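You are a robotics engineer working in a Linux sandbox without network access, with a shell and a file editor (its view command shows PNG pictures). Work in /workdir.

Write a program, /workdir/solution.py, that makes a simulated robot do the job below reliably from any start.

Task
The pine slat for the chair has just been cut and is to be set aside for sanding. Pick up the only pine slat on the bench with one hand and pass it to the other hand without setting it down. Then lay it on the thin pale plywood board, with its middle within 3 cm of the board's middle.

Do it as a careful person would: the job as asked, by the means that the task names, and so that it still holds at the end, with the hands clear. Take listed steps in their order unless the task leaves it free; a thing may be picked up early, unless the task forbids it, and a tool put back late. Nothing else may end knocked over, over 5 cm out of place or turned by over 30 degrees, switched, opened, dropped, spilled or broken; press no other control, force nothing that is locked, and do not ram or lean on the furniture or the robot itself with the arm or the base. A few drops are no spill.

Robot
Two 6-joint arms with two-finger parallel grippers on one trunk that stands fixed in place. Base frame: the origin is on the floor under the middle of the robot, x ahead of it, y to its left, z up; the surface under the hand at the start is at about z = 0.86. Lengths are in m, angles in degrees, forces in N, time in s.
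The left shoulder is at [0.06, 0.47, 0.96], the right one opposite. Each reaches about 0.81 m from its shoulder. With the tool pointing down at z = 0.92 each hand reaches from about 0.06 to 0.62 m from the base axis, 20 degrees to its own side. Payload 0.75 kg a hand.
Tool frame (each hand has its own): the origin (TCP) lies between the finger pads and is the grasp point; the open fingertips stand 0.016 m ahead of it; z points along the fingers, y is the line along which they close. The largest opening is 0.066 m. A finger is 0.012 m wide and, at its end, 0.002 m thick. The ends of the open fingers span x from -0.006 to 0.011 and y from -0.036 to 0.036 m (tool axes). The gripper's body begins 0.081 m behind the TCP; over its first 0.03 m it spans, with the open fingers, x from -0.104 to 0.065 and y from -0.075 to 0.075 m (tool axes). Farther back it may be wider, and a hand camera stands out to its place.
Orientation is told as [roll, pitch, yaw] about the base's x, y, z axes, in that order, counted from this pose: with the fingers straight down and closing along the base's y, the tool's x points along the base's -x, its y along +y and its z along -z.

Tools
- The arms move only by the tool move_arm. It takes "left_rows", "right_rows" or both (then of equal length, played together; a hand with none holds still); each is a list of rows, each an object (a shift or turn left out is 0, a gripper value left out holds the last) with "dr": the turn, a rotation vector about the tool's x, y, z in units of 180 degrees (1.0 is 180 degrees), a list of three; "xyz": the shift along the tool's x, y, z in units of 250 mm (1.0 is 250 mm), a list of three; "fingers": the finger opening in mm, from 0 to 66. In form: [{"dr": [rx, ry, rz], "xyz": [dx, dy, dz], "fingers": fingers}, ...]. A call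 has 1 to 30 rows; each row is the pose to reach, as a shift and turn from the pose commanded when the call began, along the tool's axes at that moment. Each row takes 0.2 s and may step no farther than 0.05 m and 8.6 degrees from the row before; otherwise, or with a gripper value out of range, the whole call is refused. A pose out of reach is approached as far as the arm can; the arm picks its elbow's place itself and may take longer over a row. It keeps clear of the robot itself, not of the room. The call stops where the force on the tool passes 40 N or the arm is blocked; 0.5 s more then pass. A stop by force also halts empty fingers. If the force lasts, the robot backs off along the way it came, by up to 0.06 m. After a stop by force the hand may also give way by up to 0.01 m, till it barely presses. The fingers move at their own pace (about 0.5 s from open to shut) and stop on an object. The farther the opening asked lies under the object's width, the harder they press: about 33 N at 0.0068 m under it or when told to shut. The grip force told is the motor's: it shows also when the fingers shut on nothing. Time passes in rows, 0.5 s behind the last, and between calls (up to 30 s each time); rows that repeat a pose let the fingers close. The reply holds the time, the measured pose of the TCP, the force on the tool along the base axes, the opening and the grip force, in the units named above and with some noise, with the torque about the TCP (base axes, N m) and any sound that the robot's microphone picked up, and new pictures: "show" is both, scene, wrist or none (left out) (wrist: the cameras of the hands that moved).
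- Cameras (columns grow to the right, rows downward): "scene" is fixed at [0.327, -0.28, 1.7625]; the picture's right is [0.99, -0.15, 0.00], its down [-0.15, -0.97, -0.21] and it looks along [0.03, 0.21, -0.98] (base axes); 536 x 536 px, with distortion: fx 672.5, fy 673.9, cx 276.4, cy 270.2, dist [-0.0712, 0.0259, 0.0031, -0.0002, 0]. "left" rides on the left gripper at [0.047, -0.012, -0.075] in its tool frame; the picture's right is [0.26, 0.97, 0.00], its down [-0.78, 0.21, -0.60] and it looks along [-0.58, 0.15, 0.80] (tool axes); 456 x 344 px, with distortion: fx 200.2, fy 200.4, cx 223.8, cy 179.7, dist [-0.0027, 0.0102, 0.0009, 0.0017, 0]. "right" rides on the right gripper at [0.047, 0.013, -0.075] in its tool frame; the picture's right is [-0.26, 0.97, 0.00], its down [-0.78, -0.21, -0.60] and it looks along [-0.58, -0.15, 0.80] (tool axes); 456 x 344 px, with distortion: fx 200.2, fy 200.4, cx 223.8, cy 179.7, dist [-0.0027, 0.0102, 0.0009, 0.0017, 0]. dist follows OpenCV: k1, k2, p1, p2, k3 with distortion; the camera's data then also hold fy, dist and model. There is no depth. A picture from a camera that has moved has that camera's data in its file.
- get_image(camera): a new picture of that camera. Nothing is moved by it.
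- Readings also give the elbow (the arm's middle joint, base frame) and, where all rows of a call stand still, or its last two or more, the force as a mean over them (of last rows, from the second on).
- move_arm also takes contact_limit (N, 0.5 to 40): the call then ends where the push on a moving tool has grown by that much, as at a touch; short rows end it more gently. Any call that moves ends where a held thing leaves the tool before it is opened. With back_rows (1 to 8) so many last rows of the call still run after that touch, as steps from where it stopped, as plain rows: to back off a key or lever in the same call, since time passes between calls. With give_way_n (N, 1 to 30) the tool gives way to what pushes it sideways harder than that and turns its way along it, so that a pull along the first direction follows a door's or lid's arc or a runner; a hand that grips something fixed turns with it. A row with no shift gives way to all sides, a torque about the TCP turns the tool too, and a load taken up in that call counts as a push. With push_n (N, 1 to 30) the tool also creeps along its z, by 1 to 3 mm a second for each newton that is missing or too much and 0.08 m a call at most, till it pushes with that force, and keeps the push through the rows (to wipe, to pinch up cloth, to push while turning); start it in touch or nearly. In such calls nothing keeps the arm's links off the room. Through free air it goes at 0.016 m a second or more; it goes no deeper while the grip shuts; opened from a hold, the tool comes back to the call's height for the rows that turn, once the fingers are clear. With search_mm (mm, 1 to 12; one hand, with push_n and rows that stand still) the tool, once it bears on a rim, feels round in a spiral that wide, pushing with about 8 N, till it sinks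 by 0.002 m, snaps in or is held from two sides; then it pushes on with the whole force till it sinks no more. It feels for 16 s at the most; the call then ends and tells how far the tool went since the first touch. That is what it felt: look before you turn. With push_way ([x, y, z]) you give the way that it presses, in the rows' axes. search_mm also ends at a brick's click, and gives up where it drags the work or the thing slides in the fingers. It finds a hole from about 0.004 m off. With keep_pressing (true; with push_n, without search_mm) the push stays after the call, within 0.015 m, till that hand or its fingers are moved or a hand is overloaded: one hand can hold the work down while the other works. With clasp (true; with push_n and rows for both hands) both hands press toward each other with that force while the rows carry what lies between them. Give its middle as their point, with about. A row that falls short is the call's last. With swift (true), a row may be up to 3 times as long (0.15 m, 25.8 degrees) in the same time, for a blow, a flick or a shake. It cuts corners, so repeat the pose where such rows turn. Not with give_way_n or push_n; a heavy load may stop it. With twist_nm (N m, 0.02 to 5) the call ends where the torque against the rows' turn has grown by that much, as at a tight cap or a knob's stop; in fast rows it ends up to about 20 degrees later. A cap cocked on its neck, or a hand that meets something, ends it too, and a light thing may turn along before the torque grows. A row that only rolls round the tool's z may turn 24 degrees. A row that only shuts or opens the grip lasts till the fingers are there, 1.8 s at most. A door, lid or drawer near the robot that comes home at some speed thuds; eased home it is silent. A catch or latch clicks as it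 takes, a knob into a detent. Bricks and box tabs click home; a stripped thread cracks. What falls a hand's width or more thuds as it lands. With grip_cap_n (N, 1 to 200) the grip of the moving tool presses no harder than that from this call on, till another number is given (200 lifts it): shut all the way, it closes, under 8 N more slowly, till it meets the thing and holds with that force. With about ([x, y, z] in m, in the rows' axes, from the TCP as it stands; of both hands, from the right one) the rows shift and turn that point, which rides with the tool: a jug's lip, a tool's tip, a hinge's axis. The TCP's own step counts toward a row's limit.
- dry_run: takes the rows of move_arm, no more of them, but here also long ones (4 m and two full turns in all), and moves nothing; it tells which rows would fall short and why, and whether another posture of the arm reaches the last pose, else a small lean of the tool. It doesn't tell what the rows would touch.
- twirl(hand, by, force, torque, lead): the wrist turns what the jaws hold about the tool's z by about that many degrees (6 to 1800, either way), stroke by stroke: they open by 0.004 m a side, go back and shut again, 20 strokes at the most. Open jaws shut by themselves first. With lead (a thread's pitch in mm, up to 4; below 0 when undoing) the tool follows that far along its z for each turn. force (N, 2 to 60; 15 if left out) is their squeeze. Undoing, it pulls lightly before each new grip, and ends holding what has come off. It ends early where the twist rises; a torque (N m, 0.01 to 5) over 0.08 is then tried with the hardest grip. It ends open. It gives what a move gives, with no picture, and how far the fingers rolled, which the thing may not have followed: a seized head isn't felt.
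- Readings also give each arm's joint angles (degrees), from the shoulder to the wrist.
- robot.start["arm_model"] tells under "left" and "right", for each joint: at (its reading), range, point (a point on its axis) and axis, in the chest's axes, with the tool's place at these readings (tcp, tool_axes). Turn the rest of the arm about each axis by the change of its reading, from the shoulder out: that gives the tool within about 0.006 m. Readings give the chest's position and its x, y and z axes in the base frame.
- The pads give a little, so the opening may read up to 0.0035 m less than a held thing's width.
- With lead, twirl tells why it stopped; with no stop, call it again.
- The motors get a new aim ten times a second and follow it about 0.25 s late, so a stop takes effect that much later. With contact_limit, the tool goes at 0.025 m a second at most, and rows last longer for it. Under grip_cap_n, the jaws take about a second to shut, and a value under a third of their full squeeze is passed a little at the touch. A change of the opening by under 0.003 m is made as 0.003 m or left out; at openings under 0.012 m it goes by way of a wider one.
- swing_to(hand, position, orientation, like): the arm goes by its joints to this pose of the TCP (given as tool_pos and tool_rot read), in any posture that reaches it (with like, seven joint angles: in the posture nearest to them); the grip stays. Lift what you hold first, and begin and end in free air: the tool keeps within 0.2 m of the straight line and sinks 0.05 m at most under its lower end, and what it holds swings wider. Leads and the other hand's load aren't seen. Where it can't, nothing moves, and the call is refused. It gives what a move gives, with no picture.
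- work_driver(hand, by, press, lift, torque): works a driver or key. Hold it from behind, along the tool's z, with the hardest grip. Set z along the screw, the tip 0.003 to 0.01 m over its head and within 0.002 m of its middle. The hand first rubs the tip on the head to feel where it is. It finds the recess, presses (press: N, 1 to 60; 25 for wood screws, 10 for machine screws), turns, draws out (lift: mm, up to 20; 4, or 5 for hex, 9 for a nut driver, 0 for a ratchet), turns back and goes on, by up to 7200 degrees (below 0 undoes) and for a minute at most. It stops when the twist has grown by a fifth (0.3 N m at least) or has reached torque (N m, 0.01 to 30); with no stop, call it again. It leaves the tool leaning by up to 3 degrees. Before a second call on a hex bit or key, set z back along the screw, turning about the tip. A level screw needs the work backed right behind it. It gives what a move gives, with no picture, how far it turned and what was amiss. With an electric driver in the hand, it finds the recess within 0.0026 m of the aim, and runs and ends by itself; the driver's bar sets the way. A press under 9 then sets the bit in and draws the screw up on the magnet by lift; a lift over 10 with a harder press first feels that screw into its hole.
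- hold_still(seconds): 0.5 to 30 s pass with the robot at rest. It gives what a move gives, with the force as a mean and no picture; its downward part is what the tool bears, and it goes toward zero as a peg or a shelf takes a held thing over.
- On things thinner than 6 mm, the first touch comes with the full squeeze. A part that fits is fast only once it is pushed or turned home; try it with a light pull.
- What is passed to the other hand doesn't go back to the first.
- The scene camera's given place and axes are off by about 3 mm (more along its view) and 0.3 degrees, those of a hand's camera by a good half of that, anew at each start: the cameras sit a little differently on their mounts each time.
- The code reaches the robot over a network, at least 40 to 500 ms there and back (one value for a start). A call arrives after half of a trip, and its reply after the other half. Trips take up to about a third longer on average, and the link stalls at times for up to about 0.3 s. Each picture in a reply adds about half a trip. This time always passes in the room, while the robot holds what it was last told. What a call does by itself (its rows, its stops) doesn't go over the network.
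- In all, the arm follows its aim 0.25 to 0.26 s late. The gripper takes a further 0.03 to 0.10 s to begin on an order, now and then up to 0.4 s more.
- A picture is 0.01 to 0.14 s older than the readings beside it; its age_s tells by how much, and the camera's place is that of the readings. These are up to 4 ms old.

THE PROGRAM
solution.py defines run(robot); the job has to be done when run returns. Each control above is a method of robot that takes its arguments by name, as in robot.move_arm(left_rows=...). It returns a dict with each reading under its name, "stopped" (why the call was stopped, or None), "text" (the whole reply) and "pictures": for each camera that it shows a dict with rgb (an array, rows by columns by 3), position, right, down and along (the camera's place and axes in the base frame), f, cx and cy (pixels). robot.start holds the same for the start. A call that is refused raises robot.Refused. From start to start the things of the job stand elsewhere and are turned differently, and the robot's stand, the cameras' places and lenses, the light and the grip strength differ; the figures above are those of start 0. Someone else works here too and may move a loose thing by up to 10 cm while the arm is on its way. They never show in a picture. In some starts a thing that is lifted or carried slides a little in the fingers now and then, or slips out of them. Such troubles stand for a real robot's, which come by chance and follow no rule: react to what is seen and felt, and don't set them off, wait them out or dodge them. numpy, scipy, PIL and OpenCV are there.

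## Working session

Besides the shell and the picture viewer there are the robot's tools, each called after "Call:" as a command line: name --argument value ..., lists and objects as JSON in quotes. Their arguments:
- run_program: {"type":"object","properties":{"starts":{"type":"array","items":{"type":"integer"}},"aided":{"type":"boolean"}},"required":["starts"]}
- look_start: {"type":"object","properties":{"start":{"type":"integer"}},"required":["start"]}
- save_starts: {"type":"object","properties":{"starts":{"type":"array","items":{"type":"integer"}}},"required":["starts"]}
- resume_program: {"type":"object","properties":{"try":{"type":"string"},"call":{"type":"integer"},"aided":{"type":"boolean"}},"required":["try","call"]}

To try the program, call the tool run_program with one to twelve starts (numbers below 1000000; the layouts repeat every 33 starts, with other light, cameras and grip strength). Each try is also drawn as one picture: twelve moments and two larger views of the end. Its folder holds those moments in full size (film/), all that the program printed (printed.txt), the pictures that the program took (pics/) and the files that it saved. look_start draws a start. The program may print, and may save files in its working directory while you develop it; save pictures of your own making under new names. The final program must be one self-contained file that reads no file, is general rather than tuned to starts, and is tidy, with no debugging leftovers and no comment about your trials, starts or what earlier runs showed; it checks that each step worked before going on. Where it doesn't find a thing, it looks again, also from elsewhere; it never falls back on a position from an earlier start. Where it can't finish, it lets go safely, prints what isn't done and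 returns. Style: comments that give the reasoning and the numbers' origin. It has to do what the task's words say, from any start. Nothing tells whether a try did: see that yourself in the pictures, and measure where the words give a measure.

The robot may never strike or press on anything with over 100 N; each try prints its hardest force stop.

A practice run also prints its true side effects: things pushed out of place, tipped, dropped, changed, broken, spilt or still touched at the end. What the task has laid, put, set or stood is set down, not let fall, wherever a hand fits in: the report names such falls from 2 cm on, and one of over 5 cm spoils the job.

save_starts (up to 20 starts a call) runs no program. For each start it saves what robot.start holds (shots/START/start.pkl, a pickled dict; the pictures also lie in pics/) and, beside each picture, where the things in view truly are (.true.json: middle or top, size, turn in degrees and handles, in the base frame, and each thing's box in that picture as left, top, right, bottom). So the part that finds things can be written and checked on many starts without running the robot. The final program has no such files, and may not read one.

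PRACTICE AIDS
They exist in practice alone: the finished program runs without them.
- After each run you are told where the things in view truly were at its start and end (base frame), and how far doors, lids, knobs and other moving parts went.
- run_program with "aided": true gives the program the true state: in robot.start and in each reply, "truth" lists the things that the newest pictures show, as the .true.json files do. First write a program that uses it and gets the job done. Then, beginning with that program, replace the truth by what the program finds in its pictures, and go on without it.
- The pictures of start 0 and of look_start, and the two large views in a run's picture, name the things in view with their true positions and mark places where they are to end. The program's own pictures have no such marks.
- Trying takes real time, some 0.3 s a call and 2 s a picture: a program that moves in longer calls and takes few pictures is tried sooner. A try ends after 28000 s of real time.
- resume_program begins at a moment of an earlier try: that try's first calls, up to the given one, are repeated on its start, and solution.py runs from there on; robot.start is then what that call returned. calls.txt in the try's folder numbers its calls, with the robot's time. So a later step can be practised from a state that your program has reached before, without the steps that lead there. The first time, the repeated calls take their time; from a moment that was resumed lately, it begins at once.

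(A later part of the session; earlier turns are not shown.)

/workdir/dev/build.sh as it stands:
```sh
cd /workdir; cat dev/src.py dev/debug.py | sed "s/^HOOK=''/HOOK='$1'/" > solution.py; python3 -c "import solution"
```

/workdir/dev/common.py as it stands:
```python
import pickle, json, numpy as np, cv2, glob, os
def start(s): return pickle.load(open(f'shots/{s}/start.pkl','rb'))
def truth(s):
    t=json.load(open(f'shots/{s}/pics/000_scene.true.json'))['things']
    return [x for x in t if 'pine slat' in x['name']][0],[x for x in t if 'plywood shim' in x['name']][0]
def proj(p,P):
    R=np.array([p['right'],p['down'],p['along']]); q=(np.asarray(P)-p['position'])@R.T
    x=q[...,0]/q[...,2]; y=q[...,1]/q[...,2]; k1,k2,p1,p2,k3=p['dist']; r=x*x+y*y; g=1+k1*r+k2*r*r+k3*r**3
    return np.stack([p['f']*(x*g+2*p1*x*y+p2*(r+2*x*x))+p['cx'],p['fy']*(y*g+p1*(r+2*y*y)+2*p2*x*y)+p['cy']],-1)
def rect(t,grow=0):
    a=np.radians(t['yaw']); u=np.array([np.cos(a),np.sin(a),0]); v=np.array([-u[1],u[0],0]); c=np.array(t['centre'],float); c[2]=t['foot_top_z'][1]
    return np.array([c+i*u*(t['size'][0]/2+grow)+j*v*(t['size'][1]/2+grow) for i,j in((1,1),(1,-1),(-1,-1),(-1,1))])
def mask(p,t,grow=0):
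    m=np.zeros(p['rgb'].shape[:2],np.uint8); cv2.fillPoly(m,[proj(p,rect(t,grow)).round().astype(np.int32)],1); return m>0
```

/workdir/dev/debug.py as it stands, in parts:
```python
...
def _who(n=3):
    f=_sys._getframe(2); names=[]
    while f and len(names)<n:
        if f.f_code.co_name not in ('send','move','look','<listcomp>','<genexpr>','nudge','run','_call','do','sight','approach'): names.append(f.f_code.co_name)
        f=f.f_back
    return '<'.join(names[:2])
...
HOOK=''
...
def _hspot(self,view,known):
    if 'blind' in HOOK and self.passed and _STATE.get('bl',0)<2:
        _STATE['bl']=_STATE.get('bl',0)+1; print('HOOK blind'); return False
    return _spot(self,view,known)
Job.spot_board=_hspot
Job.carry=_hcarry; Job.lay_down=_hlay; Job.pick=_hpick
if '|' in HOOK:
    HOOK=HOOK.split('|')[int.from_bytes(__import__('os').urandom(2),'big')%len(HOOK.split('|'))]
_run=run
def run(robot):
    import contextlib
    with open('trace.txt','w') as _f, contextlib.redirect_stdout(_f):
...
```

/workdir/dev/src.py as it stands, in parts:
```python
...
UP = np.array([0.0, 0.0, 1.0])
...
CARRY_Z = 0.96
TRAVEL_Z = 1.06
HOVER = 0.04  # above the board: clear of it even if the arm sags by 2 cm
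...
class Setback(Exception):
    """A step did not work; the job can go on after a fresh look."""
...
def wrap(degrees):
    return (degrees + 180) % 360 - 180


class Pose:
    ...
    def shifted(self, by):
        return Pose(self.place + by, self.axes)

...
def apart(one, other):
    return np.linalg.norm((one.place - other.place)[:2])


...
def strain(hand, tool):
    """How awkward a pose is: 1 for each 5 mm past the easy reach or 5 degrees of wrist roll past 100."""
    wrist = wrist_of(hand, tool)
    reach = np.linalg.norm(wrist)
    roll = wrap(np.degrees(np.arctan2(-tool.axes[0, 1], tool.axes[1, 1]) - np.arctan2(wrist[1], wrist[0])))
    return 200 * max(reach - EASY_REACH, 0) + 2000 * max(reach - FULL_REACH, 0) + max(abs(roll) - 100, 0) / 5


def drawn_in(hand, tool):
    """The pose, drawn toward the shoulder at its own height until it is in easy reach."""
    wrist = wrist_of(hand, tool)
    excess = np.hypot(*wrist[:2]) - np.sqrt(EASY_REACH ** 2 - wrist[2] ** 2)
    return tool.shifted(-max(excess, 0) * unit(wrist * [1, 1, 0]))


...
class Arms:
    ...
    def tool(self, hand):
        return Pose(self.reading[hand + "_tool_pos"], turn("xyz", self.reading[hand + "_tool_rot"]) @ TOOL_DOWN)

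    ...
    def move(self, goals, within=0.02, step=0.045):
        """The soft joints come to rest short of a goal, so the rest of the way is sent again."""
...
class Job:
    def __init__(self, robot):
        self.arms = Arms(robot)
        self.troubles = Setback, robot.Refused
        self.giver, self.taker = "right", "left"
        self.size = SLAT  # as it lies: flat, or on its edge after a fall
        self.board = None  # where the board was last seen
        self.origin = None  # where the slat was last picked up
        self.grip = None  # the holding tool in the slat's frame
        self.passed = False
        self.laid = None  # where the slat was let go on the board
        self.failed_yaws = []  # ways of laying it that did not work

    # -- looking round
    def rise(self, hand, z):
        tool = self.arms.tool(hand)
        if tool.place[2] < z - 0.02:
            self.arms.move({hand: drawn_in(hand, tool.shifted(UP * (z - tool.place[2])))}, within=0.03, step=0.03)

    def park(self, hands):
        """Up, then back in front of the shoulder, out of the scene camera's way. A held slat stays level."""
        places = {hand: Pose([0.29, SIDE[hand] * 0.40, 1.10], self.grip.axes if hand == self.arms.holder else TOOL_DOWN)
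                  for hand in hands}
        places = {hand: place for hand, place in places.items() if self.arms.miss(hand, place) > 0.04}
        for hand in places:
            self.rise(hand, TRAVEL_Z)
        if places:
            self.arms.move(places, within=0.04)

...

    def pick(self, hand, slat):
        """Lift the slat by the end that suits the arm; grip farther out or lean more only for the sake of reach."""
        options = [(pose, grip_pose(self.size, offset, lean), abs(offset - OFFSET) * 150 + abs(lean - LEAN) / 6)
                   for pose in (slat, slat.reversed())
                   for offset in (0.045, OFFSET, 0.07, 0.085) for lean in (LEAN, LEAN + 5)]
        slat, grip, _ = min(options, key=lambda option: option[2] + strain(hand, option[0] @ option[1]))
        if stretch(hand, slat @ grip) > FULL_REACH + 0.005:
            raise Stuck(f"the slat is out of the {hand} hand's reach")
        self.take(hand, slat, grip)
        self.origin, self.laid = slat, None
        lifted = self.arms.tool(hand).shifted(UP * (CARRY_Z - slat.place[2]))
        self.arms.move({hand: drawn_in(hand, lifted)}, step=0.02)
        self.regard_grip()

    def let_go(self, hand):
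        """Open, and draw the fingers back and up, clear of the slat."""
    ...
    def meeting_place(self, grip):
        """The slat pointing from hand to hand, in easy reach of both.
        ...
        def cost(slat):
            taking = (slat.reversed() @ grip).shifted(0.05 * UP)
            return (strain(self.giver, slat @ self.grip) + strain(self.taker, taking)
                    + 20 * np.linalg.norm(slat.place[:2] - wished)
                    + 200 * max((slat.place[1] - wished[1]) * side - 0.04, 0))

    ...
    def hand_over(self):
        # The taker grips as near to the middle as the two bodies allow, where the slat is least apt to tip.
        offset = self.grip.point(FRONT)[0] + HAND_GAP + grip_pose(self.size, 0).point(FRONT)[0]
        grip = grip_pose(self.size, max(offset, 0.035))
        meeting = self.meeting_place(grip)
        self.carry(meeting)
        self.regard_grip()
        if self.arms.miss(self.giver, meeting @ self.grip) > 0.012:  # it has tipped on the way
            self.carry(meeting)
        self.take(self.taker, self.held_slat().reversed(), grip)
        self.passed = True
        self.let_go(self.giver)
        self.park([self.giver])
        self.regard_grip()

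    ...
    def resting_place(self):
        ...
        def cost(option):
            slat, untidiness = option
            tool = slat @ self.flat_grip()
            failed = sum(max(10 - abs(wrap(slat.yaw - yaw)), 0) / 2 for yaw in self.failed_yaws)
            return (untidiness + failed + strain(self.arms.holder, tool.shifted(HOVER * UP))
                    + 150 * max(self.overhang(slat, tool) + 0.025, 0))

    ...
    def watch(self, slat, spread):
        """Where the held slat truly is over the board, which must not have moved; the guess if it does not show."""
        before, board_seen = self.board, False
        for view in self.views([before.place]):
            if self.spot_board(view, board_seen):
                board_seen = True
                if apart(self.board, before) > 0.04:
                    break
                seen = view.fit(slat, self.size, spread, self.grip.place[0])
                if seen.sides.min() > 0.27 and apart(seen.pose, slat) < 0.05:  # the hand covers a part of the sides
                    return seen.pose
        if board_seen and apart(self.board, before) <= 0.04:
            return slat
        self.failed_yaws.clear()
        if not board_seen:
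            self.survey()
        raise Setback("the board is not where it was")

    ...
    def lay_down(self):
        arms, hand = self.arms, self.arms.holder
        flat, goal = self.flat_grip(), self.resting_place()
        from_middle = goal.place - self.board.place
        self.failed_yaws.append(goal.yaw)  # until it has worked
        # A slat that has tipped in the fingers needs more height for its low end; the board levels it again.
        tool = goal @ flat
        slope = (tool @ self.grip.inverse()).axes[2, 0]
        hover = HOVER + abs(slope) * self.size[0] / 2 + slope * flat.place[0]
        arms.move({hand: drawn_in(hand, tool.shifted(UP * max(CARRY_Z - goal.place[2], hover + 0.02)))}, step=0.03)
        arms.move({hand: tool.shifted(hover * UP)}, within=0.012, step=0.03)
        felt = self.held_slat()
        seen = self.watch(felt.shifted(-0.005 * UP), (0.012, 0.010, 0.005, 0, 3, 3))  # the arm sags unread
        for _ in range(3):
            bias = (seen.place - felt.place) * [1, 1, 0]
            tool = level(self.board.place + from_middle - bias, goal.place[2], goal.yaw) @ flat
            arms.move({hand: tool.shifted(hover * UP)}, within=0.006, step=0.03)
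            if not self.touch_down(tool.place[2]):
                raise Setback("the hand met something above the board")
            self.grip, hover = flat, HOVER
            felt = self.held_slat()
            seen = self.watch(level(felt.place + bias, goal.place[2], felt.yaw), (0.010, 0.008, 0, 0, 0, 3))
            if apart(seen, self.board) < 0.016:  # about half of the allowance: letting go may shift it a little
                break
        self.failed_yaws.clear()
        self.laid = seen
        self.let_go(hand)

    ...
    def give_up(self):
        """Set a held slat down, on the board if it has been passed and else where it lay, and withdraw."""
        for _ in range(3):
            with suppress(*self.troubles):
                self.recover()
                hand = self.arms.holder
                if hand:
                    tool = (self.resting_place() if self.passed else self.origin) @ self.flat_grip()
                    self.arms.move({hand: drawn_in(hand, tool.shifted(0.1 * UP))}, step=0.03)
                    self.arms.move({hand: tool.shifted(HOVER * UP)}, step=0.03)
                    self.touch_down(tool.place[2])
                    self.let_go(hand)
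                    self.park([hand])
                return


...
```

View /workdir/runs/021_start140/film.png

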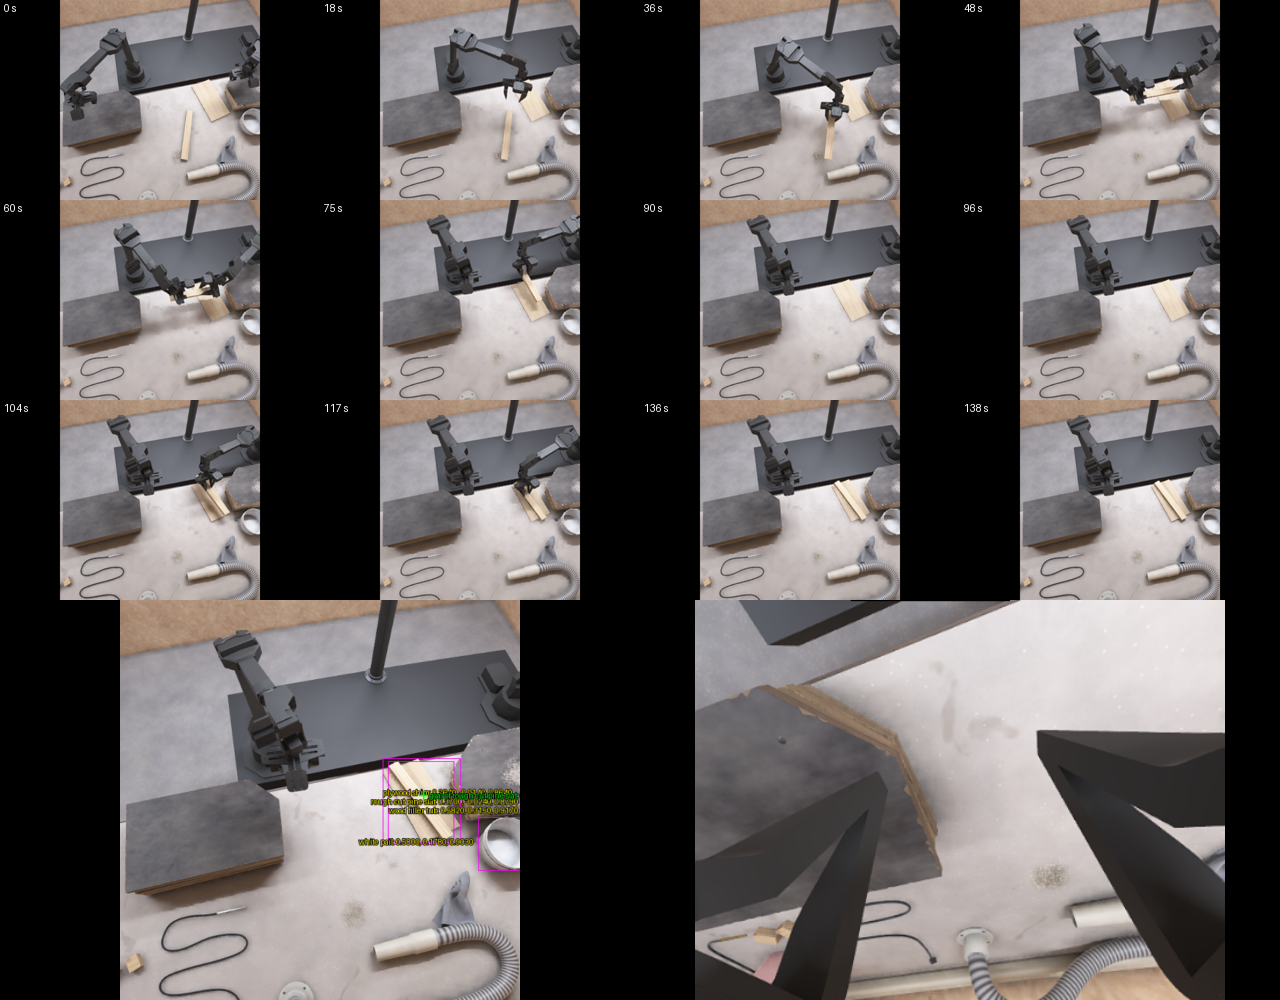

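```bash
cd /workdir && python3 - <<'EOF'
import pickle,glob,json,collections
for run in ('021_start140','021_start135'):
    last=None
    for e in pickle.load(open(f'runs/{run}/log.pkl','rb')):
        if e[0]=='call':
            for t in e[5].get('truth') or []:
                if 'clamp pad' in t['name'] and t['centre']!=last: last=t['centre']; print(run,e[1],e[3],last)
D=collections.defaultdict(list)
for f in glob.glob('shots/*/pics/*scene*.true.json'):
    for t in json.load(open(f))['things']: D[t['name']].append(t['centre'][:2]+[t['foot_top_z'][1]] if 'foot_top_z' in t and 'centre' in t else [0,0,0])
import numpy as np
for k,v in D.items(): v=np.array(v); print(k,len(v),v.min(0),v.max(0))
EOF
```

```text
021_start140 1 rise<park [0.475, 0.138, 0.974]
021_start140 38 lay_down<_hlay [0.534, 0.105, 0.864]
021_start135 1 rise<park [0.525, 0.188, 0.974]
021_start135 42 lay_down<_hlay [0.527, 0.184, 0.974]
rough cut pine slat 100 [ 0.425 -0.265  0.88 ] [ 0.694 -0.096  0.88 ]
plywood shim 100 [ 0.364 -0.058  0.869] [0.554 0.112 0.869]
spare clamp pad 100 [0.475 0.137 0.977] [0.575 0.238 0.977]
white pail 93 [0.58  0.178 0.946] [0.68  0.278 0.946]
filler tub lid 87 [0.582 0.315 0.977] [0.682 0.415 0.977]
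wood filler tub 78 [0.582 0.315 0.973] [0.682 0.415 0.973]
lacing cord 36 [0 0 0] [0 0 0]
rubbing alcohol bottle 39 [0.56  0.425 1.018] [0.66  0.525 1.018]
pine offcut 46 [ 0.665 -0.97   0.88 ] [ 0.775 -0.85   0.88 ]
steel lacing needle 57 [ 0.579 -0.668  0.867] [ 0.679 -0.568  0.867]
alcohol bottle cap 17 [0.56  0.425 1.021] [0.66  0.525 1.021]
bar clamp 67 [0.687 0.297 1.195] [0.807 0.421 1.198]
bar clamp jaw 62 [0 0 0] [0 0 0]
grey shop rag 32 [0 0 0] [0 0 0]
bar clamp screw handle 18 [0 0 0] [0 0 0]
white spray bottle 6 [0.686 0.441 1.127] [0.786 0.491 1.127]
spindle 4 [0 0 0] [0 0 0]
blue spray bottle 1 [0.744 0.513 1.092] [0.744 0.513 1.092]
vacuum nozzle 1 [ 0.78  -0.155  0.913] [ 0.78  -0.155  0.913]
```

```bash
cd /workdir && python3 - <<'EOF'
s=open('dev/src.py').read()
def rep(a,b):
    global s
    assert s.count(a)==1,(s.count(a),a)
    s=s.replace(a,b)
rep("""        self.failed_yaws = []  # ways of laying it that did not work
""","""        self.failed = []  # poses of the slat at which the present step, passing or laying, did not work
""")
rep("""        for hand in places:
            self.rise(hand, TRAVEL_Z)
""","""        for hand, place in places.items():
            self.rise(hand, place.place[2] if hand == self.arms.holder else TRAVEL_Z)  # a slat's end may droop
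""")
rep("""    def pick(self, hand, slat):
""","""    def carry_over(self, tool, height):
        \"\"\"Bring the holding hand over a pose. From higher up it goes level first: a slant could graze things.\"\"\"
        hand = self.arms.holder
        present = self.arms.tool(hand).place[2] - tool.place[2]
        for above in ([present] if present > height + 0.03 else []) + [height]:
            self.arms.move({hand: drawn_in(hand, tool.shifted(above * UP))}, step=0.03)

    def tried(self, slat):
        \"\"\"A cost that moves a new try some 5 cm or 10 degrees away from each failed one.\"\"\"
        return sum(5 * max(1 - apart(slat, pose) / 0.05 - abs(wrap(slat.yaw - pose.yaw)) / 10, 0)
                   for pose in self.failed)

    def pick(self, hand, slat):
""")
rep("""            return (strain(self.giver, slat @ self.grip) + strain(self.taker, taking)
""","""            return (strain(self.giver, slat @ self.grip) + strain(self.taker, taking) + self.tried(slat)
""")
rep("""        meeting = self.meeting_place(grip)
""","""        meeting = self.meeting_place(grip)
        self.failed.append(meeting)  # until it has worked; elsewhere, glare and background differ
""")
rep("""        self.passed = True
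        self.let_go(self.giver)
""","""        self.passed = True
        self.failed.clear()
        self.let_go(self.giver)
""")
rep("""            failed = sum(max(10 - abs(wrap(slat.yaw - yaw)), 0) / 2 for yaw in self.failed_yaws)
            return (untidiness + failed + strain(self.arms.holder, tool.shifted(HOVER * UP))
""","""            return (untidiness + self.tried(slat) + strain(self.arms.holder, tool.shifted(HOVER * UP))
""")
s=s.replace("self.failed_yaws.clear()","self.failed.clear()")
rep("self.failed_yaws.append(goal.yaw)","self.failed.append(goal)")
rep("""        arms.move({hand: drawn_in(hand, tool.shifted(UP * max(CARRY_Z - goal.place[2], hover + 0.02)))}, step=0.03)
""","""        self.carry_over(tool, max(CARRY_Z - goal.place[2], hover + 0.02))
""")
rep("""                    self.arms.move({hand: drawn_in(hand, tool.shifted(0.1 * UP))}, step=0.03)
""","""                    self.carry_over(tool, 0.1)
""")
open('dev/src.py','w').write(s)
d=open('dev/debug.py').read()
d=d.replace("Job.spot_board=_hspot","""Job.spot_board=_hspot
_sight=Job.sight
def _hsight(self,hand,slat,grip,spread):
    if 'meet' in HOOK and self.arms.holder and _STATE.get('mt',0)<3:
        _STATE['mt']=_STATE.get('mt',0)+1; print('HOOK meet',self.failed[-1].place); raise Setback('test')
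    return _sight(self,hand,slat,grip,spread)
Job.sight=_hsight""").replace("'sight','approach')","'sight','_hsight','approach')")
open('dev/debug.py','w').write(d)
EOF
grep -n failed dev/src.py; awk 'length>120' dev/src.py; cat dev/plan2.py | head -50
```

```text
500:        self.failed = []  # poses of the slat at which the present step, passing or laying, did not work
660:        """A cost that moves a new try some 5 cm or 10 degrees away from each failed one."""
662:                   for pose in self.failed)
716:        self.failed.append(meeting)  # until it has worked; elsewhere, glare and background differ
723:        self.failed.clear()
768:        self.failed.clear()
794:        self.failed.append(goal)  # until it has worked
814:        self.failed.clear()
import sys; sys.path.insert(0,'dev')
from common import *
from src import *
class R: start={}; Refused=RuntimeError
for s in range(33):
    sl,b=truth(s); t=json.load(open(f'shots/{s}/pics/000_scene.true.json'))['things']
    pad=[x for x in t if 'clamp pad' in x['name']]
    if not pad:
        for k in (33,66):
            pad=pad or [x for x in json.load(open(f'shots/{s+k}/pics/000_scene.true.json'))['things'] if 'clamp pad' in x['name']]
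    pad=np.array(pad[0]['centre']) if pad else np.array([np.nan]*3)
    j=Job(R); j.board=level(b['centre'],.8645,wrap(2*(b['yaw']+90))/2)
    slat=level(sl['centre'],.87,sl['yaw']); hand='right'
    options = [(pose, grip_pose(SLAT, offset, lean), abs(offset - OFFSET) * 150 + abs(lean - LEAN) / 6,offset,lean)
                   for pose in (slat, slat.reversed()) for offset in (0.045, OFFSET, 0.07, 0.085)
                   for lean in (LEAN, 40)]
    slat, j.grip, _,off,lean = min(options, key=lambda o: o[2] + strain(hand, o[0] @ o[1]))
    offset = j.grip.point(FRONT)[0] + HAND_GAP + grip_pose(SLAT, 0).point(FRONT)[0]
    g=grip_pose(SLAT,max(offset,.035))
    m=j.meeting_place(g)
    print(f"{s:2d} s{np.round(sl['centre'][:2],2)} b{np.round(b['centre'][:2],2)} off{off} l{lean:.0f} st{stretch('right',slat@j.grip):.3f} toff{offset:.3f} meet{np.round(m.place[:2],2)} stR{stretch('right',m@j.grip):.3f} stL{stretch('left',(m.reversed()@g).shifted(.05*UP)):.3f} cl{(pad[1]-0.0525-m.place[1]-.15)*1000:4.0f} padx{pad[0]:.2f}")
```

```bash
cd /workdir && sed -i "s/_STATE.get('bl',0)<2:/_STATE.get('bl',0)<(99 if 'blindall' in HOOK else 2):/" dev/debug.py && sh dev/build.sh "meet board blind"
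```

```text
(no output)
```

Call:
run_program --starts '[140,135,134,143]' --aided true

```text
start 140: the program ran to its end; ended at 197 s after 82 calls; force stops 0; side effects: none; picture: runs/022_start140/film.png
truly, at the start (base frame, m): rough cut pine slat middle [0.549, -0.227, 0.87], turned -22.0 degrees; plywood shim middle [0.364, -0.014, 0.864], turned -79.0 degrees; spare clamp pad middle [0.475, 0.138, 0.974], turned -65.0 degrees; white pail middle [0.58, 0.178, 0.903], turned -90.0 degrees; filler tub lid middle [0.582, 0.315, 0.972], turned -60.0 degrees; steel lacing needle middle [0.579, -0.668, 0.863], turned 90.0 degrees; wood filler tub middle [0.582, 0.315, 0.917], turned -60.0 degrees; rubbing alcohol bottle middle [0.56, 0.425, 0.939], turned -55.0 degrees; bar clamp middle [0.687, 0.321, 1.029], turned 39.0 degrees; bar clamp jaw middle [0.679, 0.315, 0.934], slid to -0.0006 (shut -0.016, open 0.227); bar clamp middle [0.707, 0.297, 1.027], turned 35.0 degrees; bar clamp jaw middle [0.698, 0.291, 0.928], slid to -0.0006 (shut -0.01, open 0.23); grey shop rag middle [0.698, -0.016, 0.874], its own corners [[0.624, 0.046, 0.88], [0.677, -0.015, 0.861], [0.735, -0.102, 0.861], [0.774, 0.018, 0.872]], 40% lying open; lacing cord middle [0.701, -0.762, 0.863]; bar clamp screw handle middle [0.713, 0.343, 0.983], turned to 0.0 degrees (shut -180.0, open 1440.0)
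truly, at the end (base frame, m): rough cut pine slat middle [0.37, -0.017, 0.879], turned -162.0 degrees; plywood shim middle [0.364, -0.014, 0.864], turned -78.0 degrees; spare clamp pad middle [0.475, 0.138, 0.974], turned -65.0 degrees; toolbox handle middle [0.567, 0.608, 1.072], turned to -0.0 degrees (shut 0.0, open 90.0); wood filler tub middle [0.582, 0.315, 0.917], turned -60.0 degrees; toolbox lid middle [0.569, 0.65, 1.049], turned to -0.0 degrees (shut 0.0, open 105.0); blue spray bottle middle [0.644, 0.463, 0.976], turned -166.0 degrees; white spray bottle trigger middle [0.707, 0.417, 1.091], turned to -0.0 degrees (shut 0.0, open 22.0); black toolbox middle [0.569, 0.65, 0.927], turned -4.0 degrees; white pail middle [0.58, 0.178, 0.903], turned -90.0 degrees; white spray bottle middle [0.686, 0.391, 0.994], turned -128.0 degrees; bar clamp screw handle middle [0.713, 0.343, 0.983], turned to 0.0 degrees (shut -180.0, open 1440.0)
truly, parts that move: bar clamp jaw slides from -16 (shut) to 227 (open) mm: -0.6 at the start, -0.6 to -0.6 on the way, -0.6 at the end; bar clamp jaw slides from -10 (shut) to 230 (open) mm: -0.6 at the start, -0.6 to -0.6 on the way, -0.6 at the end; bar clamp screw handle turns from -180 (shut) to 1440 (open) degrees: 0 at the start, 0 to 0 on the way, 0 at the end; toolbox latch turns from 0 (shut) to 100 (open) degrees: 0 at the start, 0 to 0 on the way, 0 at the end; toolbox handle turns from 0 (shut) to 90 (open) degrees: -0 at the start, -0 to -0 on the way, -0 at the end; toolbox lid turns from 0 (shut) to 105 (open) degrees: -0 at the start, -0 to -0 on the way, -0 at the end; blue spray bottle trigger turns from 0 (shut) to 22 (open) degrees: -0 at the start, -0 to -0 on the way, -0 at the end; white spray bottle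 trigger turns from 0 (shut) to 22 (open) degrees: -0 at the start, -0 to -0 on the way, -0 at the end
hook meet board blind
Setback: test
Setback: test
Setback: test
Setback: the board is not where it was
Done: the slat has been passed and lies on the middle of the board.

start 135: the program ran to its end; ended at 183 s after 77 calls; force stops 0; side effects: none; picture: runs/022_start135/film.png
truly, at the start (base frame, m): rough cut pine slat middle [0.529, -0.238, 0.87], turned -22.0 degrees; plywood shim middle [0.488, 0.039, 0.864], turned -91.0 degrees; spare clamp pad middle [0.525, 0.188, 0.974], turned -65.0 degrees; white pail middle [0.63, 0.228, 0.903], turned -90.0 degrees; filler tub lid middle [0.632, 0.365, 0.972], turned -60.0 degrees; wood filler tub middle [0.632, 0.365, 0.917], turned -60.0 degrees; bar clamp middle [0.737, 0.371, 1.029], turned 39.0 degrees; bar clamp jaw middle [0.729, 0.365, 0.934], slid to -0.0006 (shut -0.016, open 0.227); bar clamp middle [0.757, 0.347, 1.027], turned 35.0 degrees; bar clamp jaw middle [0.748, 0.341, 0.928], slid to -0.0006 (shut -0.01, open 0.23); grey shop rag middle [0.748, 0.034, 0.874], its own corners [[0.674, 0.096, 0.88], [0.727, 0.035, 0.861], [0.785, -0.052, 0.861], [0.824, 0.068, 0.872]], 40% lying open; bar clamp screw handle middle [0.763, 0.393, 0.983], turned to 0.0 degrees (shut -180.0, open 1440.0); white spray bottle middle [0.736, 0.441, 0.994], turned -128.0 degrees; bar clamp screw handle middle [0.785, 0.366, 0.977], turned to 0.0 degrees (shut -180.0, open 1440.0)
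truly, at the end (base frame, m): rough cut pine slat middle [0.499, 0.039, 0.879], turned -163.0 degrees; plywood shim middle [0.488, 0.039, 0.864], turned -91.0 degrees; spare clamp pad middle [0.525, 0.188, 0.974], turned -65.0 degrees; filler tub lid middle [0.632, 0.365, 0.972], turned -60.0 degrees; toolbox latch middle [0.613, 0.593, 1.009], turned to 0.0 degrees (shut 0.0, open 100.0); wood filler tub middle [0.632, 0.365, 0.917], turned -60.0 degrees; toolbox handle middle [0.617, 0.658, 1.072], turned to -0.0 degrees (shut 0.0, open 90.0); white pail middle [0.63, 0.228, 0.903], turned -90.0 degrees; toolbox lid middle [0.619, 0.7, 1.049], turned to -0.0 degrees (shut 0.0, open 105.0)
truly, parts that move: bar clamp jaw slides from -16 (shut) to 227 (open) mm: -0.6 at the start, -0.6 to -0.6 on the way, -0.6 at the end; bar clamp jaw slides from -10 (shut) to 230 (open) mm: -0.6 at the start, -0.6 to -0.6 on the way, -0.6 at the end; bar clamp screw handle turns from -180 (shut) to 1440 (open) degrees: 0 at the start, 0 to 0 on the way, 0 at the end; bar clamp screw handle turns from -180 (shut) to 1440 (open) degrees: 0 at the start, 0 to 0 on the way, 0 at the end; bar clamp screw handle turns from -180 (shut) to 1440 (open) degrees: 0 at the start, 0 to 0 on the way, 0 at the end; toolbox latch turns from 0 (shut) to 100 (open) degrees: 0 at the start, 0 to 0 on the way, 0 at the end; toolbox handle turns from 0 (shut) to 90 (open) degrees: -0 at the start, -0 to -0 on the way, -0 at the end; toolbox lid turns from 0 (shut) to 105 (open) degrees: -0 at the start, -0 to -0 on the way, -0 at the end
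hook meet board blind
Setback: test
Setback: test
Setback: test
Setback: the board is not where it was
Done: the slat has been passed and lies on the middle of the board.

start 134: the program ran to its end; ended at 239 s after 112 calls; force stops 0; side effects: none; picture: runs/022_start134/film.png
truly, at the start (base frame, m): rough cut pine slat middle [0.684, -0.247, 0.87], turned -22.0 degrees; plywood shim middle [0.516, 0.033, 0.864], turned 96.0 degrees; spare clamp pad middle [0.575, 0.188, 0.974], turned -65.0 degrees; white pail middle [0.68, 0.228, 0.903], turned -90.0 degrees; filler tub lid middle [0.682, 0.365, 0.972], turned -60.0 degrees; wood filler tub middle [0.682, 0.365, 0.917], turned -60.0 degrees; steel lacing needle middle [0.679, -0.618, 0.863], turned 90.0 degrees; bar clamp middle [0.787, 0.371, 1.029], turned 39.0 degrees; bar clamp jaw middle [0.779, 0.365, 0.934], slid to -0.0006 (shut -0.016, open 0.227)
truly, at the end (base frame, m): rough cut pine slat middle [0.514, 0.031, 0.879], turned -165.0 degrees; plywood shim middle [0.517, 0.033, 0.864], turned 96.0 degrees; spare clamp pad middle [0.575, 0.188, 0.974], turned -65.0 degrees; alcohol bottle cap middle [0.66, 0.475, 1.014], turned -55.0 degrees; filler tub lid middle [0.682, 0.365, 0.972], turned -60.0 degrees; toolbox latch middle [0.663, 0.593, 1.009], turned to 0.0 degrees (shut 0.0, open 100.0); wood filler tub middle [0.682, 0.365, 0.917], turned -60.0 degrees
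truly, parts that move: bar clamp jaw slides from -16 (shut) to 227 (open) mm: -0.6 at the start, -0.6 to -0.6 on the way, -0.6 at the end; toolbox latch turns from 0 (shut) to 100 (open) degrees: 0 at the start, 0 to 0 on the way, 0 at the end
hook meet board blind
Setback: test
Setback: test
Setback: test
Setback: the board is not where it was
Done: the slat has been passed and lies on the middle of the board.

start 143: the program ran to its end; ended at 157 s after 78 calls; force stops 0; side effects: none; picture: runs/022_start143/film.png
truly, at the start (base frame, m): rough cut pine slat middle [0.545, -0.223, 0.87], turned -22.0 degrees; plywood shim middle [0.371, -0.001, 0.864], turned 101.0 degrees; spare clamp pad middle [0.475, 0.188, 0.974], turned -65.0 degrees; white pail middle [0.58, 0.228, 0.903], turned -90.0 degrees; filler tub lid middle [0.582, 0.365, 0.972], turned -60.0 degrees; wood filler tub middle [0.582, 0.365, 0.917], turned -60.0 degrees; lacing cord middle [0.701, -0.712, 0.863]; pine offcut middle [0.665, -0.9, 0.87], turned -70.0 degrees; rubbing alcohol bottle middle [0.56, 0.475, 0.939], turned -55.0 degrees; grey shop rag middle [0.698, 0.034, 0.874], its own corners [[0.624, 0.096, 0.88], [0.677, 0.035, 0.861], [0.735, -0.052, 0.861], [0.774, 0.068, 0.872]], 40% lying open; bar clamp middle [0.687, 0.371, 1.029], turned 39.0 degrees; bar clamp jaw middle [0.679, 0.365, 0.934], slid to -0.0006 (shut -0.016, open 0.227); bar clamp middle [0.707, 0.347, 1.027], turned 35.0 degrees; bar clamp jaw middle [0.698, 0.341, 0.928], slid to -0.0006 (shut -0.01, open 0.23)
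truly, at the end (base frame, m): rough cut pine slat middle [0.373, -0.005, 0.879], turned -154.0 degrees; plywood shim middle [0.371, -0.001, 0.864], turned 101.0 degrees; spare clamp pad middle [0.475, 0.188, 0.974], turned -65.0 degrees; wood filler tub middle [0.582, 0.365, 0.917], turned -60.0 degrees; toolbox handle middle [0.567, 0.658, 1.072], turned to -0.0 degrees (shut 0.0, open 90.0); white pail middle [0.58, 0.228, 0.903], turned -90.0 degrees; blue spray bottle middle [0.644, 0.513, 0.976], turned -166.0 degrees; toolbox lid middle [0.569, 0.7, 1.049], turned to -0.0 degrees (shut 0.0, open 105.0); white spray bottle trigger middle [0.707, 0.467, 1.091], turned to -0.0 degrees (shut 0.0, open 22.0); bar clamp middle [0.687, 0.371, 1.029], turned 39.0 degrees; bar clamp jaw middle [0.679, 0.365, 0.934], slid to -0.0006 (shut -0.016, open 0.227); white spray bottle middle [0.686, 0.441, 0.994], turned -128.0 degrees; bar clamp middle [0.707, 0.347, 1.027], turned 35.0 degrees; black toolbox middle [0.569, 0.7, 0.927], turned -4.0 degrees; bar clamp jaw middle [0.698, 0.341, 0.928], slid to -0.0006 (shut -0.01, open 0.23)
truly, parts that move: bar clamp jaw slides from -16 (shut) to 227 (open) mm: -0.6 at the start, -0.6 to -0.6 on the way, -0.6 at the end; bar clamp jaw slides from -10 (shut) to 230 (open) mm: -0.6 at the start, -0.6 to -0.6 on the way, -0.6 at the end; bar clamp screw handle turns from -180 (shut) to 1440 (open) degrees: 0 at the start, 0 to 0 on the way, 0 at the end; toolbox latch turns from 0 (shut) to 100 (open) degrees: 0 at the start, 0 to 0 on the way, 0 at the end; toolbox handle turns from 0 (shut) to 90 (open) degrees: -0 at the start, -0 to -0 on the way, -0 at the end; blue spray bottle trigger turns from 0 (shut) to 22 (open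) degrees: -0 at the start, -0 to -0 on the way, -0 at the end; toolbox lid turns from 0 (shut) to 105 (open) degrees: -0 at the start, -0 to -0 on the way, -0 at the end; white spray bottle trigger turns from 0 (shut) to 22 (open) degrees: -0 at the start, -0 to -0 on the way, -0 at the end
hook meet board blind
Setback: test
Setback: test
Setback: test
Setback: the board is not where it was
Done: the slat has been passed and lies on the middle of the board.
```

```bash
cd /workdir && for s in 140 135 134 143; do echo == $s; grep -E "HOOK meet|STOP" runs/022_start$s/trace.txt | cut -c1-150; grep -E "take<hand_over sides" runs/022_start$s/trace.txt | cut -c1-75; done; grep -vE "^ *[0-9]+    fi" runs/022_start134/trace.txt | sed -n '52,100p' | cut -c1-175; sh dev/build.sh "giveup1|blindall"
```

```text
== 140
HOOK meet [ 0.4 -0.1  1. ]
HOOK meet [ 0.3 -0.1  1. ]
HOOK meet [ 0.3 -0.1  1. ]
 44    fit left S take<hand_over sides[76.4 77.3] ends[41.9  0. ] d[21.   0
 46    fit left S take<hand_over sides[77.5 77.8] ends[30.  0.] d[ 6.2 -0.1
 48    fit left S take<hand_over sides[72.7 77.7] ends[54.2  0. ] d[ 5.7 -0
== 135
HOOK meet [ 0.4 -0.1  1. ]
HOOK meet [ 0.4 -0.1  1. ]
HOOK meet [ 0.4 -0.1  1. ]
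 42    fit left S take<hand_over sides[76.2 77.5] ends[40.7  0. ] d[15.6  1
 44    fit left S take<hand_over sides[77.9 79.1] ends[20.5  0. ] d[ 6.2 -1
 46    fit left S take<hand_over sides[76.4 77.3] ends[69.7  0. ] d[ 4.  -0
== 134
HOOK meet [ 0.4 -0.1  1. ]
HOOK meet [ 0.4 -0.1  1. ]
HOOK meet [ 0.4 -0.1  1. ]
 41    fit left S take<hand_over sides[78.4 82.1] ends[55.7  0. ] d[23.3 -0
 43    fit left S take<hand_over sides[77.7 82.1] ends[57.8  0. ] d[16.   1
 45    fit left S take<hand_over sides[63.9 74.3] ends[61.6  0. ] d[ 9.3  2
== 143
HOOK meet [ 0.4 -0.1  1. ]
HOOK meet [ 0.4 -0.1  1. ]
HOOK meet [ 0.3 -0.2  1. ]
 44    fit left S take<hand_over sides[77.8 78.4] ends[23.8  0. ] d[18.8  2
 46    fit left S take<hand_over sides[79.4 74.5] ends[54.1  0. ] d[18.7 -2
 48    fit left S take<hand_over sides[76.6 76. ] ends[60.8  0. ] d[12.2 -0
 58 t130 park<survey Lx13 [ 289.   402.8 1107.6] [ -2.8 -35.9   0.2] F[ 7.  -4.9  5.7] w37.1 g33 Rx13 [ 294.2 -398.  1097.8] [ 0.7 -0.1  0.6] F[10.4  3.5  6.8] w66.1 g0 S[0.33
 59 scene  S[0.331, 0.407, 1.087] y177.0 t7
Setback: the board is not where it was
 61 t138 carry_over<lay_down Lx14 [ 418.7   90.2 1104.9] [  0.2 -35.   16.3] F[-10.9  20.9 -13.5] w37.1 g33 S[0.458, 0.105, 1.086] y-164.0 t10
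 62 t140 carry_over<lay_down Lx7 [450.8  35.7 972.8] [  1.  -34.8  16. ] F[-13.7  22.1  -3.9] w37.1 g33 S[0.49, 0.048, 0.955] y-164.0 t10
 63 t142 lay_down<_hlay Lx4 [458.2  20.9 956.2] [  0.  -35.1  16.3] F[-15.   24.2  -5.3] w37.1 g33 S[0.497, 0.033, 0.939] y-164.0 t10
 64 scene  S[0.497, 0.033, 0.939] y-164.0 t10
 65 t148 lay_down<_hlay Lx1 [453.6  12.6 954.8] [ -0.2 -35.1  16.1] F[-15.2  27.4  -6.3] w37.1 g33 S[0.492, 0.025, 0.937] y-165.0 t9
 66 t150 touch_down<lay_down Lx9 [455.2  10.4 896.6] [ -1.  -35.4  17.2] F[ 2.6 -5.1  6. ] w37.1 g33 S[0.496, 0.021, 0.884] y-165.0 t3
 67 t152 touch_down<lay_down Lx4 [455.5  10.2 890.7] [ -1.1 -35.5  17.2] F[ 1.8 -3.7  8.1] w37.1 g33 S[0.496, 0.021, 0.88] y-165.0 t2
 68 t154 touch_down<lay_down Lx4 [456.9   9.2 889.8] [ -1.8 -36.4  17.6] F[  7.9 -17.2  14.5] w37.1 g34 S[0.497, 0.02, 0.879] y-165.0 t1
 69 t155 touch_down<lay_down Lx4 [457.6   9.  889.1] [ -2.5 -36.9  18. ] F[  6.5 -15.7  17.8] w37.1 g33 S[0.498, 0.019, 0.879] y-165.0 t0
 70 t157 touch_down<lay_down Lx4 [456.7   9.6 889.9] [ -1.7 -36.2  17.3] F[-11.   21.8   0.8] w37.1 g33 S[0.497, 0.02, 0.879] y-166.0 t1
 71 scene  S[0.497, 0.02, 0.879] y-166.0 t1
 72 t163 fingers<let_go Lx4 [455.    9.7 885.9] [ -1.3 -35.6  17.1] F[ 1.6 -1.9  4.1] w66.1 g0 S[0.497, 0.02, 0.879] y-166.0 t0
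 73 t165 let_go<lay_down Lx6 [429.1  12.7 932.4] [  1.8 -35.   15.5] F[-1.6  3.3 -8.5] w66.1 g0 S[0.497, 0.02, 0.879] y-166.0 t0
 74 t167 rise<park Lx7 [ 405.1   54.7 1061.7] [  1.6 -35.   15.4] F[ 0.3 -0.4 -7.5] w66.1 g0 S[0.497, 0.02, 0.879] y-166.0 t0
 75 t170 park<survey Lx11 [ 292.2  402.9 1106.8] [-2.1 -0.9  0. ] F[11.1 -4.8  6.9] w66.1 g0 S[0.497, 0.02, 0.879] y-166.0 t0
 76 scene  S[0.497, 0.02, 0.879] y-166.0 t0
 77 t177 take<pick Lx11 [ 321.4   12.8 1059.3] [  0.3 -35.1  13.7] F[-5.9 23.5 -9.8] w66.1 g0 S[0.497, 0.02, 0.879] y-166.0 t0
 78 t179 take<pick Lx5 [332.2 -17.7 963.2] [ -0.1 -35.2  14.1] F[ 1.  -3.2  5.1] w66.1 g0 S[0.497, 0.02, 0.879] y-166.0 t0
 80 t182 take<pick Lx6 [407.7  -1.5 911. ] [  0.4 -34.3  15.6] F[-11.7  22.7  -1.1] w66.1 g0 S[0.497, 0.02, 0.879] y-166.0 t0
 82 t186 take<pick Lx4 [420.6  -1.3 888.4] [ -0.9 -33.3  16.4] F[-0.7 -1.7  4.3] w66.1 g0 S[0.497, 0.02, 0.879] y-166.0 t0
 84 t188 take<pick Lx1 [420.   -0.4 883.3] [ -0.6 -33.1  16.2] F[-3.6  7.8 -2.4] w66.1 g0 S[0.497, 0.02, 0.879] y-166.0 t0
 86 t191 take<pick Lx4 [420.6   2.2 889.6] [  0.6 -32.7  15.5] F[-6.2 10.8 -5.3] w66.1 g0 S[0.497, 0.02, 0.879] y-166.0 t0
 88 t193 take<pick Lx1 [421.3   2.7 896. ] [  1.  -32.7  15.3] F[-3.9  8.1 -6.5] w66.1 g0 S[0.497, 0.02, 0.879] y-166.0 t0
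 90 t197 fingers<take Lx4 [421.5   2.1 897.6] [  0.8 -32.5  15.3] F[  9.2 -17.6  -0.1] w37.1 g33 S[0.497, 0.022, 0.879] y-166.0 t0
 91 t199 pick<_hpick Lx7 [412.9  18.3 970.4] [  1.8 -32.5  14.8] F[ 2.6 -4.6 -7.7] w37.1 g33 S[0.483, 0.041, 0.933] y-164.0 t15
 93 t202 carry_over<lay_down Lx4 [443.2  28.1 983.5] [ -1.3 -34.8  17.3] F[  8.8 -16.7   3.8] w37.1 g33 S[0.515, 0.05, 0.949] y-164.0 t13
 94 t203 lay_down<_hlay Lx4 [451.4  19.4 941.5] [ -1.3 -35.2  17.1] F[-5.3  8.8  1.9] w37.1 g32 S[0.524, 0.04, 0.908] y-165.0 t12
 95 t204 lay_down<_hlay Lx1 [452.5  20.  929.5] [  0.2 -35.2  16.6] F[-8.4 16.3 -0.7] w37.1 g33 S[0.525, 0.042, 0.9] y-164.0 t9
 96 scene  S[0.526, 0.042, 0.899] y-164.0 t9
 97 t210 lay_down<_hlay Lx4 [436.7  18.5 911.6] [  2.3 -34.9  15.5] F[ 14.6 -23.7   0.3] w37.1 g34 S[0.511, 0.04, 0.889] y-165.0 t5
 98 t212 lay_down<_hlay Lx4 [433.   16.2 922.4] [  0.6 -34.5  16.3] F[  8.4 -12.9  -5.1] w37.1 g33 S[0.508, 0.038, 0.899] y-165.0 t4
 99 t213 lay_down<_hlay Lx1 [433.5  16.3 927.7] [  0.3 -34.8  16.1] F[ 3.1 -3.7 -7.2] w37.1 g33 S[0.509, 0.037, 0.905] y-165.0 t4
100 t215 touch_down<lay_down Lx6 [436.   13.5 911.7] [ -2.4 -35.5  18. ] F[  6.5 -10.3   4.9] w37.1 g33 S[0.512, 0.033, 0.89] y-165.0 t3
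101 t217 touch_down<lay_down Lx4 [436.1  13.7 908.1] [ -2.8 -35.6  18.3] F[ 4.  -8.1  4.2] w37.1 g33 S[0.512, 0.033, 0.886] y-165.0 t3
102 t218 touch_down<lay_down Lx4 [436.1  13.4 902.7] [ -3.2 -35.7  18.6] F[ 0.6 -2.7  4.9] w37.1 g33 S[0.512, 0.032, 0.883] y-165.0 t2
103 t220 touch_down<lay_down Lx4 [436.8  12.7 897.4] [ -3.4 -35.8  18.6] F[ 2.1 -5.8  7. ] w37.1 g33 S[0.513, 0.031, 0.879] y-165.0 t1
104 t222 touch_down<lay_down Lx4 [437.9  11.9 896.3] [ -3.6 -36.7  18.4] F[  3.4 -12.7  14.2] w37.1 g33 S[0.514, 0.031, 0.879] y-165.0 t0
105 t223 touch_down<lay_down Lx4 [439.2  10.8 895.7] [ -4.4 -37.1  18.8] F[ 2.2 -9.1 18.1] w37.1 g33 S[0.516, 0.029, 0.879] y-165.0 t0 B[0.517, 0.033, 0.864] y96.0
106 t225 touch_down<lay_down Lx4 [437.7  11.2 896.5] [ -3.7 -36.3  18.5] F[ 0.8 -2.7  5.3] w37.1 g33 S[0.514, 0.03, 0.879] y-165.0 t0
107 scene  S[0.514, 0.03, 0.879] y-165.0 t0
108 t231 fingers<let_go Lx4 [436.5  11.4 893.2] [ -3.4 -35.8  18.2] F[-1.8  4.3  1.1] w66.1 g0 S[0.514, 0.031, 0.879] y-165.0 t0
109 t233 let_go<lay_down Lx6 [414.9   9.8 941.1] [ -0.3 -35.5  16.7] F[-0.8  4.1 -9.1] w66.1 g0 S[0.514, 0.031, 0.879] y-165.0 t0
110 t235 rise<park Lx7 [ 396.5   42.1 1062.1] [ -0.6 -35.5  16.5] F[-0.7  2.6 -8.9] w66.1 g0 S[0.514, 0.031, 0.879] y-165.0 t0
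111 t238 park<survey Lx11 [ 291.2  403.3 1104.8] [-2.5 -1.   0.1] F[10.1 -4.2  5.9] w66.1 g0 S[0.514, 0.031, 0.879] y-165.0 t0
112 scene  S[0.514, 0.031, 0.879] y-165.0 t0
Done: the slat has been passed and lies on the middle of the board.
```

Call:
run_program --starts '[144,145,146,147]' --aided true

```text
start 144: the program ran to its end; ended at 62 s after 29 calls; force stops 0; side effects: none; picture: runs/023_start144/film.png
truly, at the start (base frame, m): rough cut pine slat middle [0.573, -0.135, 0.87], turned -22.0 degrees; plywood shim middle [0.554, 0.112, 0.864], turned -90.0 degrees; spare clamp pad middle [0.575, 0.238, 0.974], turned -65.0 degrees; steel lacing needle middle [0.679, -0.568, 0.863], turned 90.0 degrees; filler tub lid middle [0.682, 0.415, 0.972], turned -60.0 degrees; white pail middle [0.68, 0.278, 0.903], turned -90.0 degrees; alcohol bottle cap middle [0.66, 0.525, 1.014], turned -55.0 degrees; wood filler tub middle [0.682, 0.415, 0.917], turned -60.0 degrees; rubbing alcohol bottle middle [0.66, 0.525, 0.939], turned -55.0 degrees
truly, at the end (base frame, m): rough cut pine slat middle [0.577, -0.124, 0.87], turned -22.0 degrees; plywood shim middle [0.554, 0.112, 0.864], turned -90.0 degrees; spare clamp pad middle [0.575, 0.238, 0.974], turned -65.0 degrees; alcohol bottle cap middle [0.66, 0.525, 1.014], turned -55.0 degrees; filler tub lid middle [0.682, 0.415, 0.972], turned -60.0 degrees; rubbing alcohol bottle middle [0.66, 0.525, 0.939], turned -55.0 degrees; wood filler tub middle [0.682, 0.415, 0.917], turned -60.0 degrees
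hook giveup1
Not done: passing the slat to the other hand and laying the slat on the middle of the board (test).

start 145: the program ran to its end; ended at 62 s after 28 calls; force stops 0; side effects: none; picture: runs/023_start145/film.png
truly, at the start (base frame, m): rough cut pine slat middle [0.536, -0.109, 0.87], turned -22.0 degrees; plywood shim middle [0.554, 0.062, 0.864], turned -90.0 degrees; spare clamp pad middle [0.575, 0.188, 0.974], turned -65.0 degrees; steel lacing needle middle [0.679, -0.618, 0.863], turned 90.0 degrees; white pail middle [0.68, 0.228, 0.903], turned -90.0 degrees; filler tub lid middle [0.682, 0.365, 0.972], turned -60.0 degrees
truly, at the end (base frame, m): rough cut pine slat middle [0.535, -0.093, 0.87], turned -19.0 degrees; plywood shim middle [0.554, 0.062, 0.864], turned -90.0 degrees; spare clamp pad middle [0.575, 0.188, 0.974], turned -65.0 degrees; filler tub lid middle [0.682, 0.365, 0.972], turned -60.0 degrees; rubbing alcohol bottle middle [0.66, 0.475, 0.939], turned -55.0 degrees; wood filler tub middle [0.682, 0.365, 0.917], turned -60.0 degrees
truly, parts that move: toolbox latch turns from 0 (shut) to 100 (open) degrees: 0 at the start, 0 to 0 on the way, 0 at the end
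hook giveup1
Not done: passing the slat to the other hand and laying the slat on the middle of the board (test).

start 146: the program ran to its end; ended at 61 s after 28 calls; force stops 0; side effects: none; picture: runs/023_start146/film.png
truly, at the start (base frame, m): rough cut pine slat middle [0.663, -0.235, 0.87], turned -22.0 degrees; plywood shim middle [0.46, 0.019, 0.864], turned 81.0 degrees; spare clamp pad middle [0.575, 0.188, 0.974], turned -65.0 degrees; steel lacing needle middle [0.679, -0.618, 0.863], turned 90.0 degrees
truly, at the end (base frame, m): rough cut pine slat middle [0.665, -0.243, 0.871], turned -26.0 degrees; plywood shim middle [0.46, 0.019, 0.864], turned 81.0 degrees; spare clamp pad middle [0.575, 0.188, 0.974], turned -65.0 degrees; filler tub lid middle [0.682, 0.365, 0.972], turned -60.0 degrees; wood filler tub middle [0.682, 0.365, 0.917], turned -60.0 degrees
truly, parts that move: toolbox latch turns from 0 (shut) to 100 (open) degrees: 0 at the start, 0 to 0 on the way, 0 at the end
hook giveup1
Not done: passing the slat to the other hand and laying the slat on the middle of the board (test).

start 147: the program ran to its end; ended at 60 s after 30 calls; force stops 0; side effects: none; picture: runs/023_start147/film.png
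truly, at the start (base frame, m): rough cut pine slat middle [0.497, -0.229, 0.87], turned -22.0 degrees; plywood shim middle [0.501, -0.005, 0.864], turned -79.0 degrees; spare clamp pad middle [0.525, 0.137, 0.974], turned -65.0 degrees; white pail middle [0.63, 0.178, 0.903], turned -90.0 degrees; filler tub lid middle [0.632, 0.315, 0.972], turned -60.0 degrees; wood filler tub middle [0.632, 0.315, 0.917], turned -60.0 degrees; rubbing alcohol bottle middle [0.61, 0.425, 0.939], turned -55.0 degrees; bar clamp middle [0.737, 0.321, 1.029], turned 39.0 degrees; bar clamp jaw middle [0.729, 0.314, 0.934], slid to -0.0006 (shut -0.016, open 0.227)
truly, at the end (base frame, m): rough cut pine slat middle [0.488, -0.234, 0.87], turned -26.0 degrees; plywood shim middle [0.501, -0.005, 0.864], turned -79.0 degrees; rubbing alcohol bottle middle [0.61, 0.425, 0.939], turned -55.0 degrees; spare clamp pad middle [0.525, 0.137, 0.974], turned -65.0 degrees; filler tub lid middle [0.632, 0.315, 0.972], turned -60.0 degrees; wood filler tub middle [0.632, 0.315, 0.917], turned -60.0 degrees; blue spray bottle middle [0.694, 0.463, 0.976], turned -166.0 degrees
truly, parts that move: bar clamp jaw slides from -16 (shut) to 227 (open) mm: -0.6 at the start, -0.6 to -0.6 on the way, -0.6 at the end; toolbox latch turns from 0 (shut) to 100 (open) degrees: 0 at the start, 0 to 0 on the way, 0 at the end; toolbox handle turns from 0 (shut) to 90 (open) degrees: -0 at the start, -0 to -0 on the way, -0 at the end; toolbox lid turns from 0 (shut) to 105 (open) degrees: -0 at the start, -0 to -0 on the way, -0 at the end
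hook giveup1
Not done: passing the slat to the other hand and laying the slat on the middle of the board (test).
```

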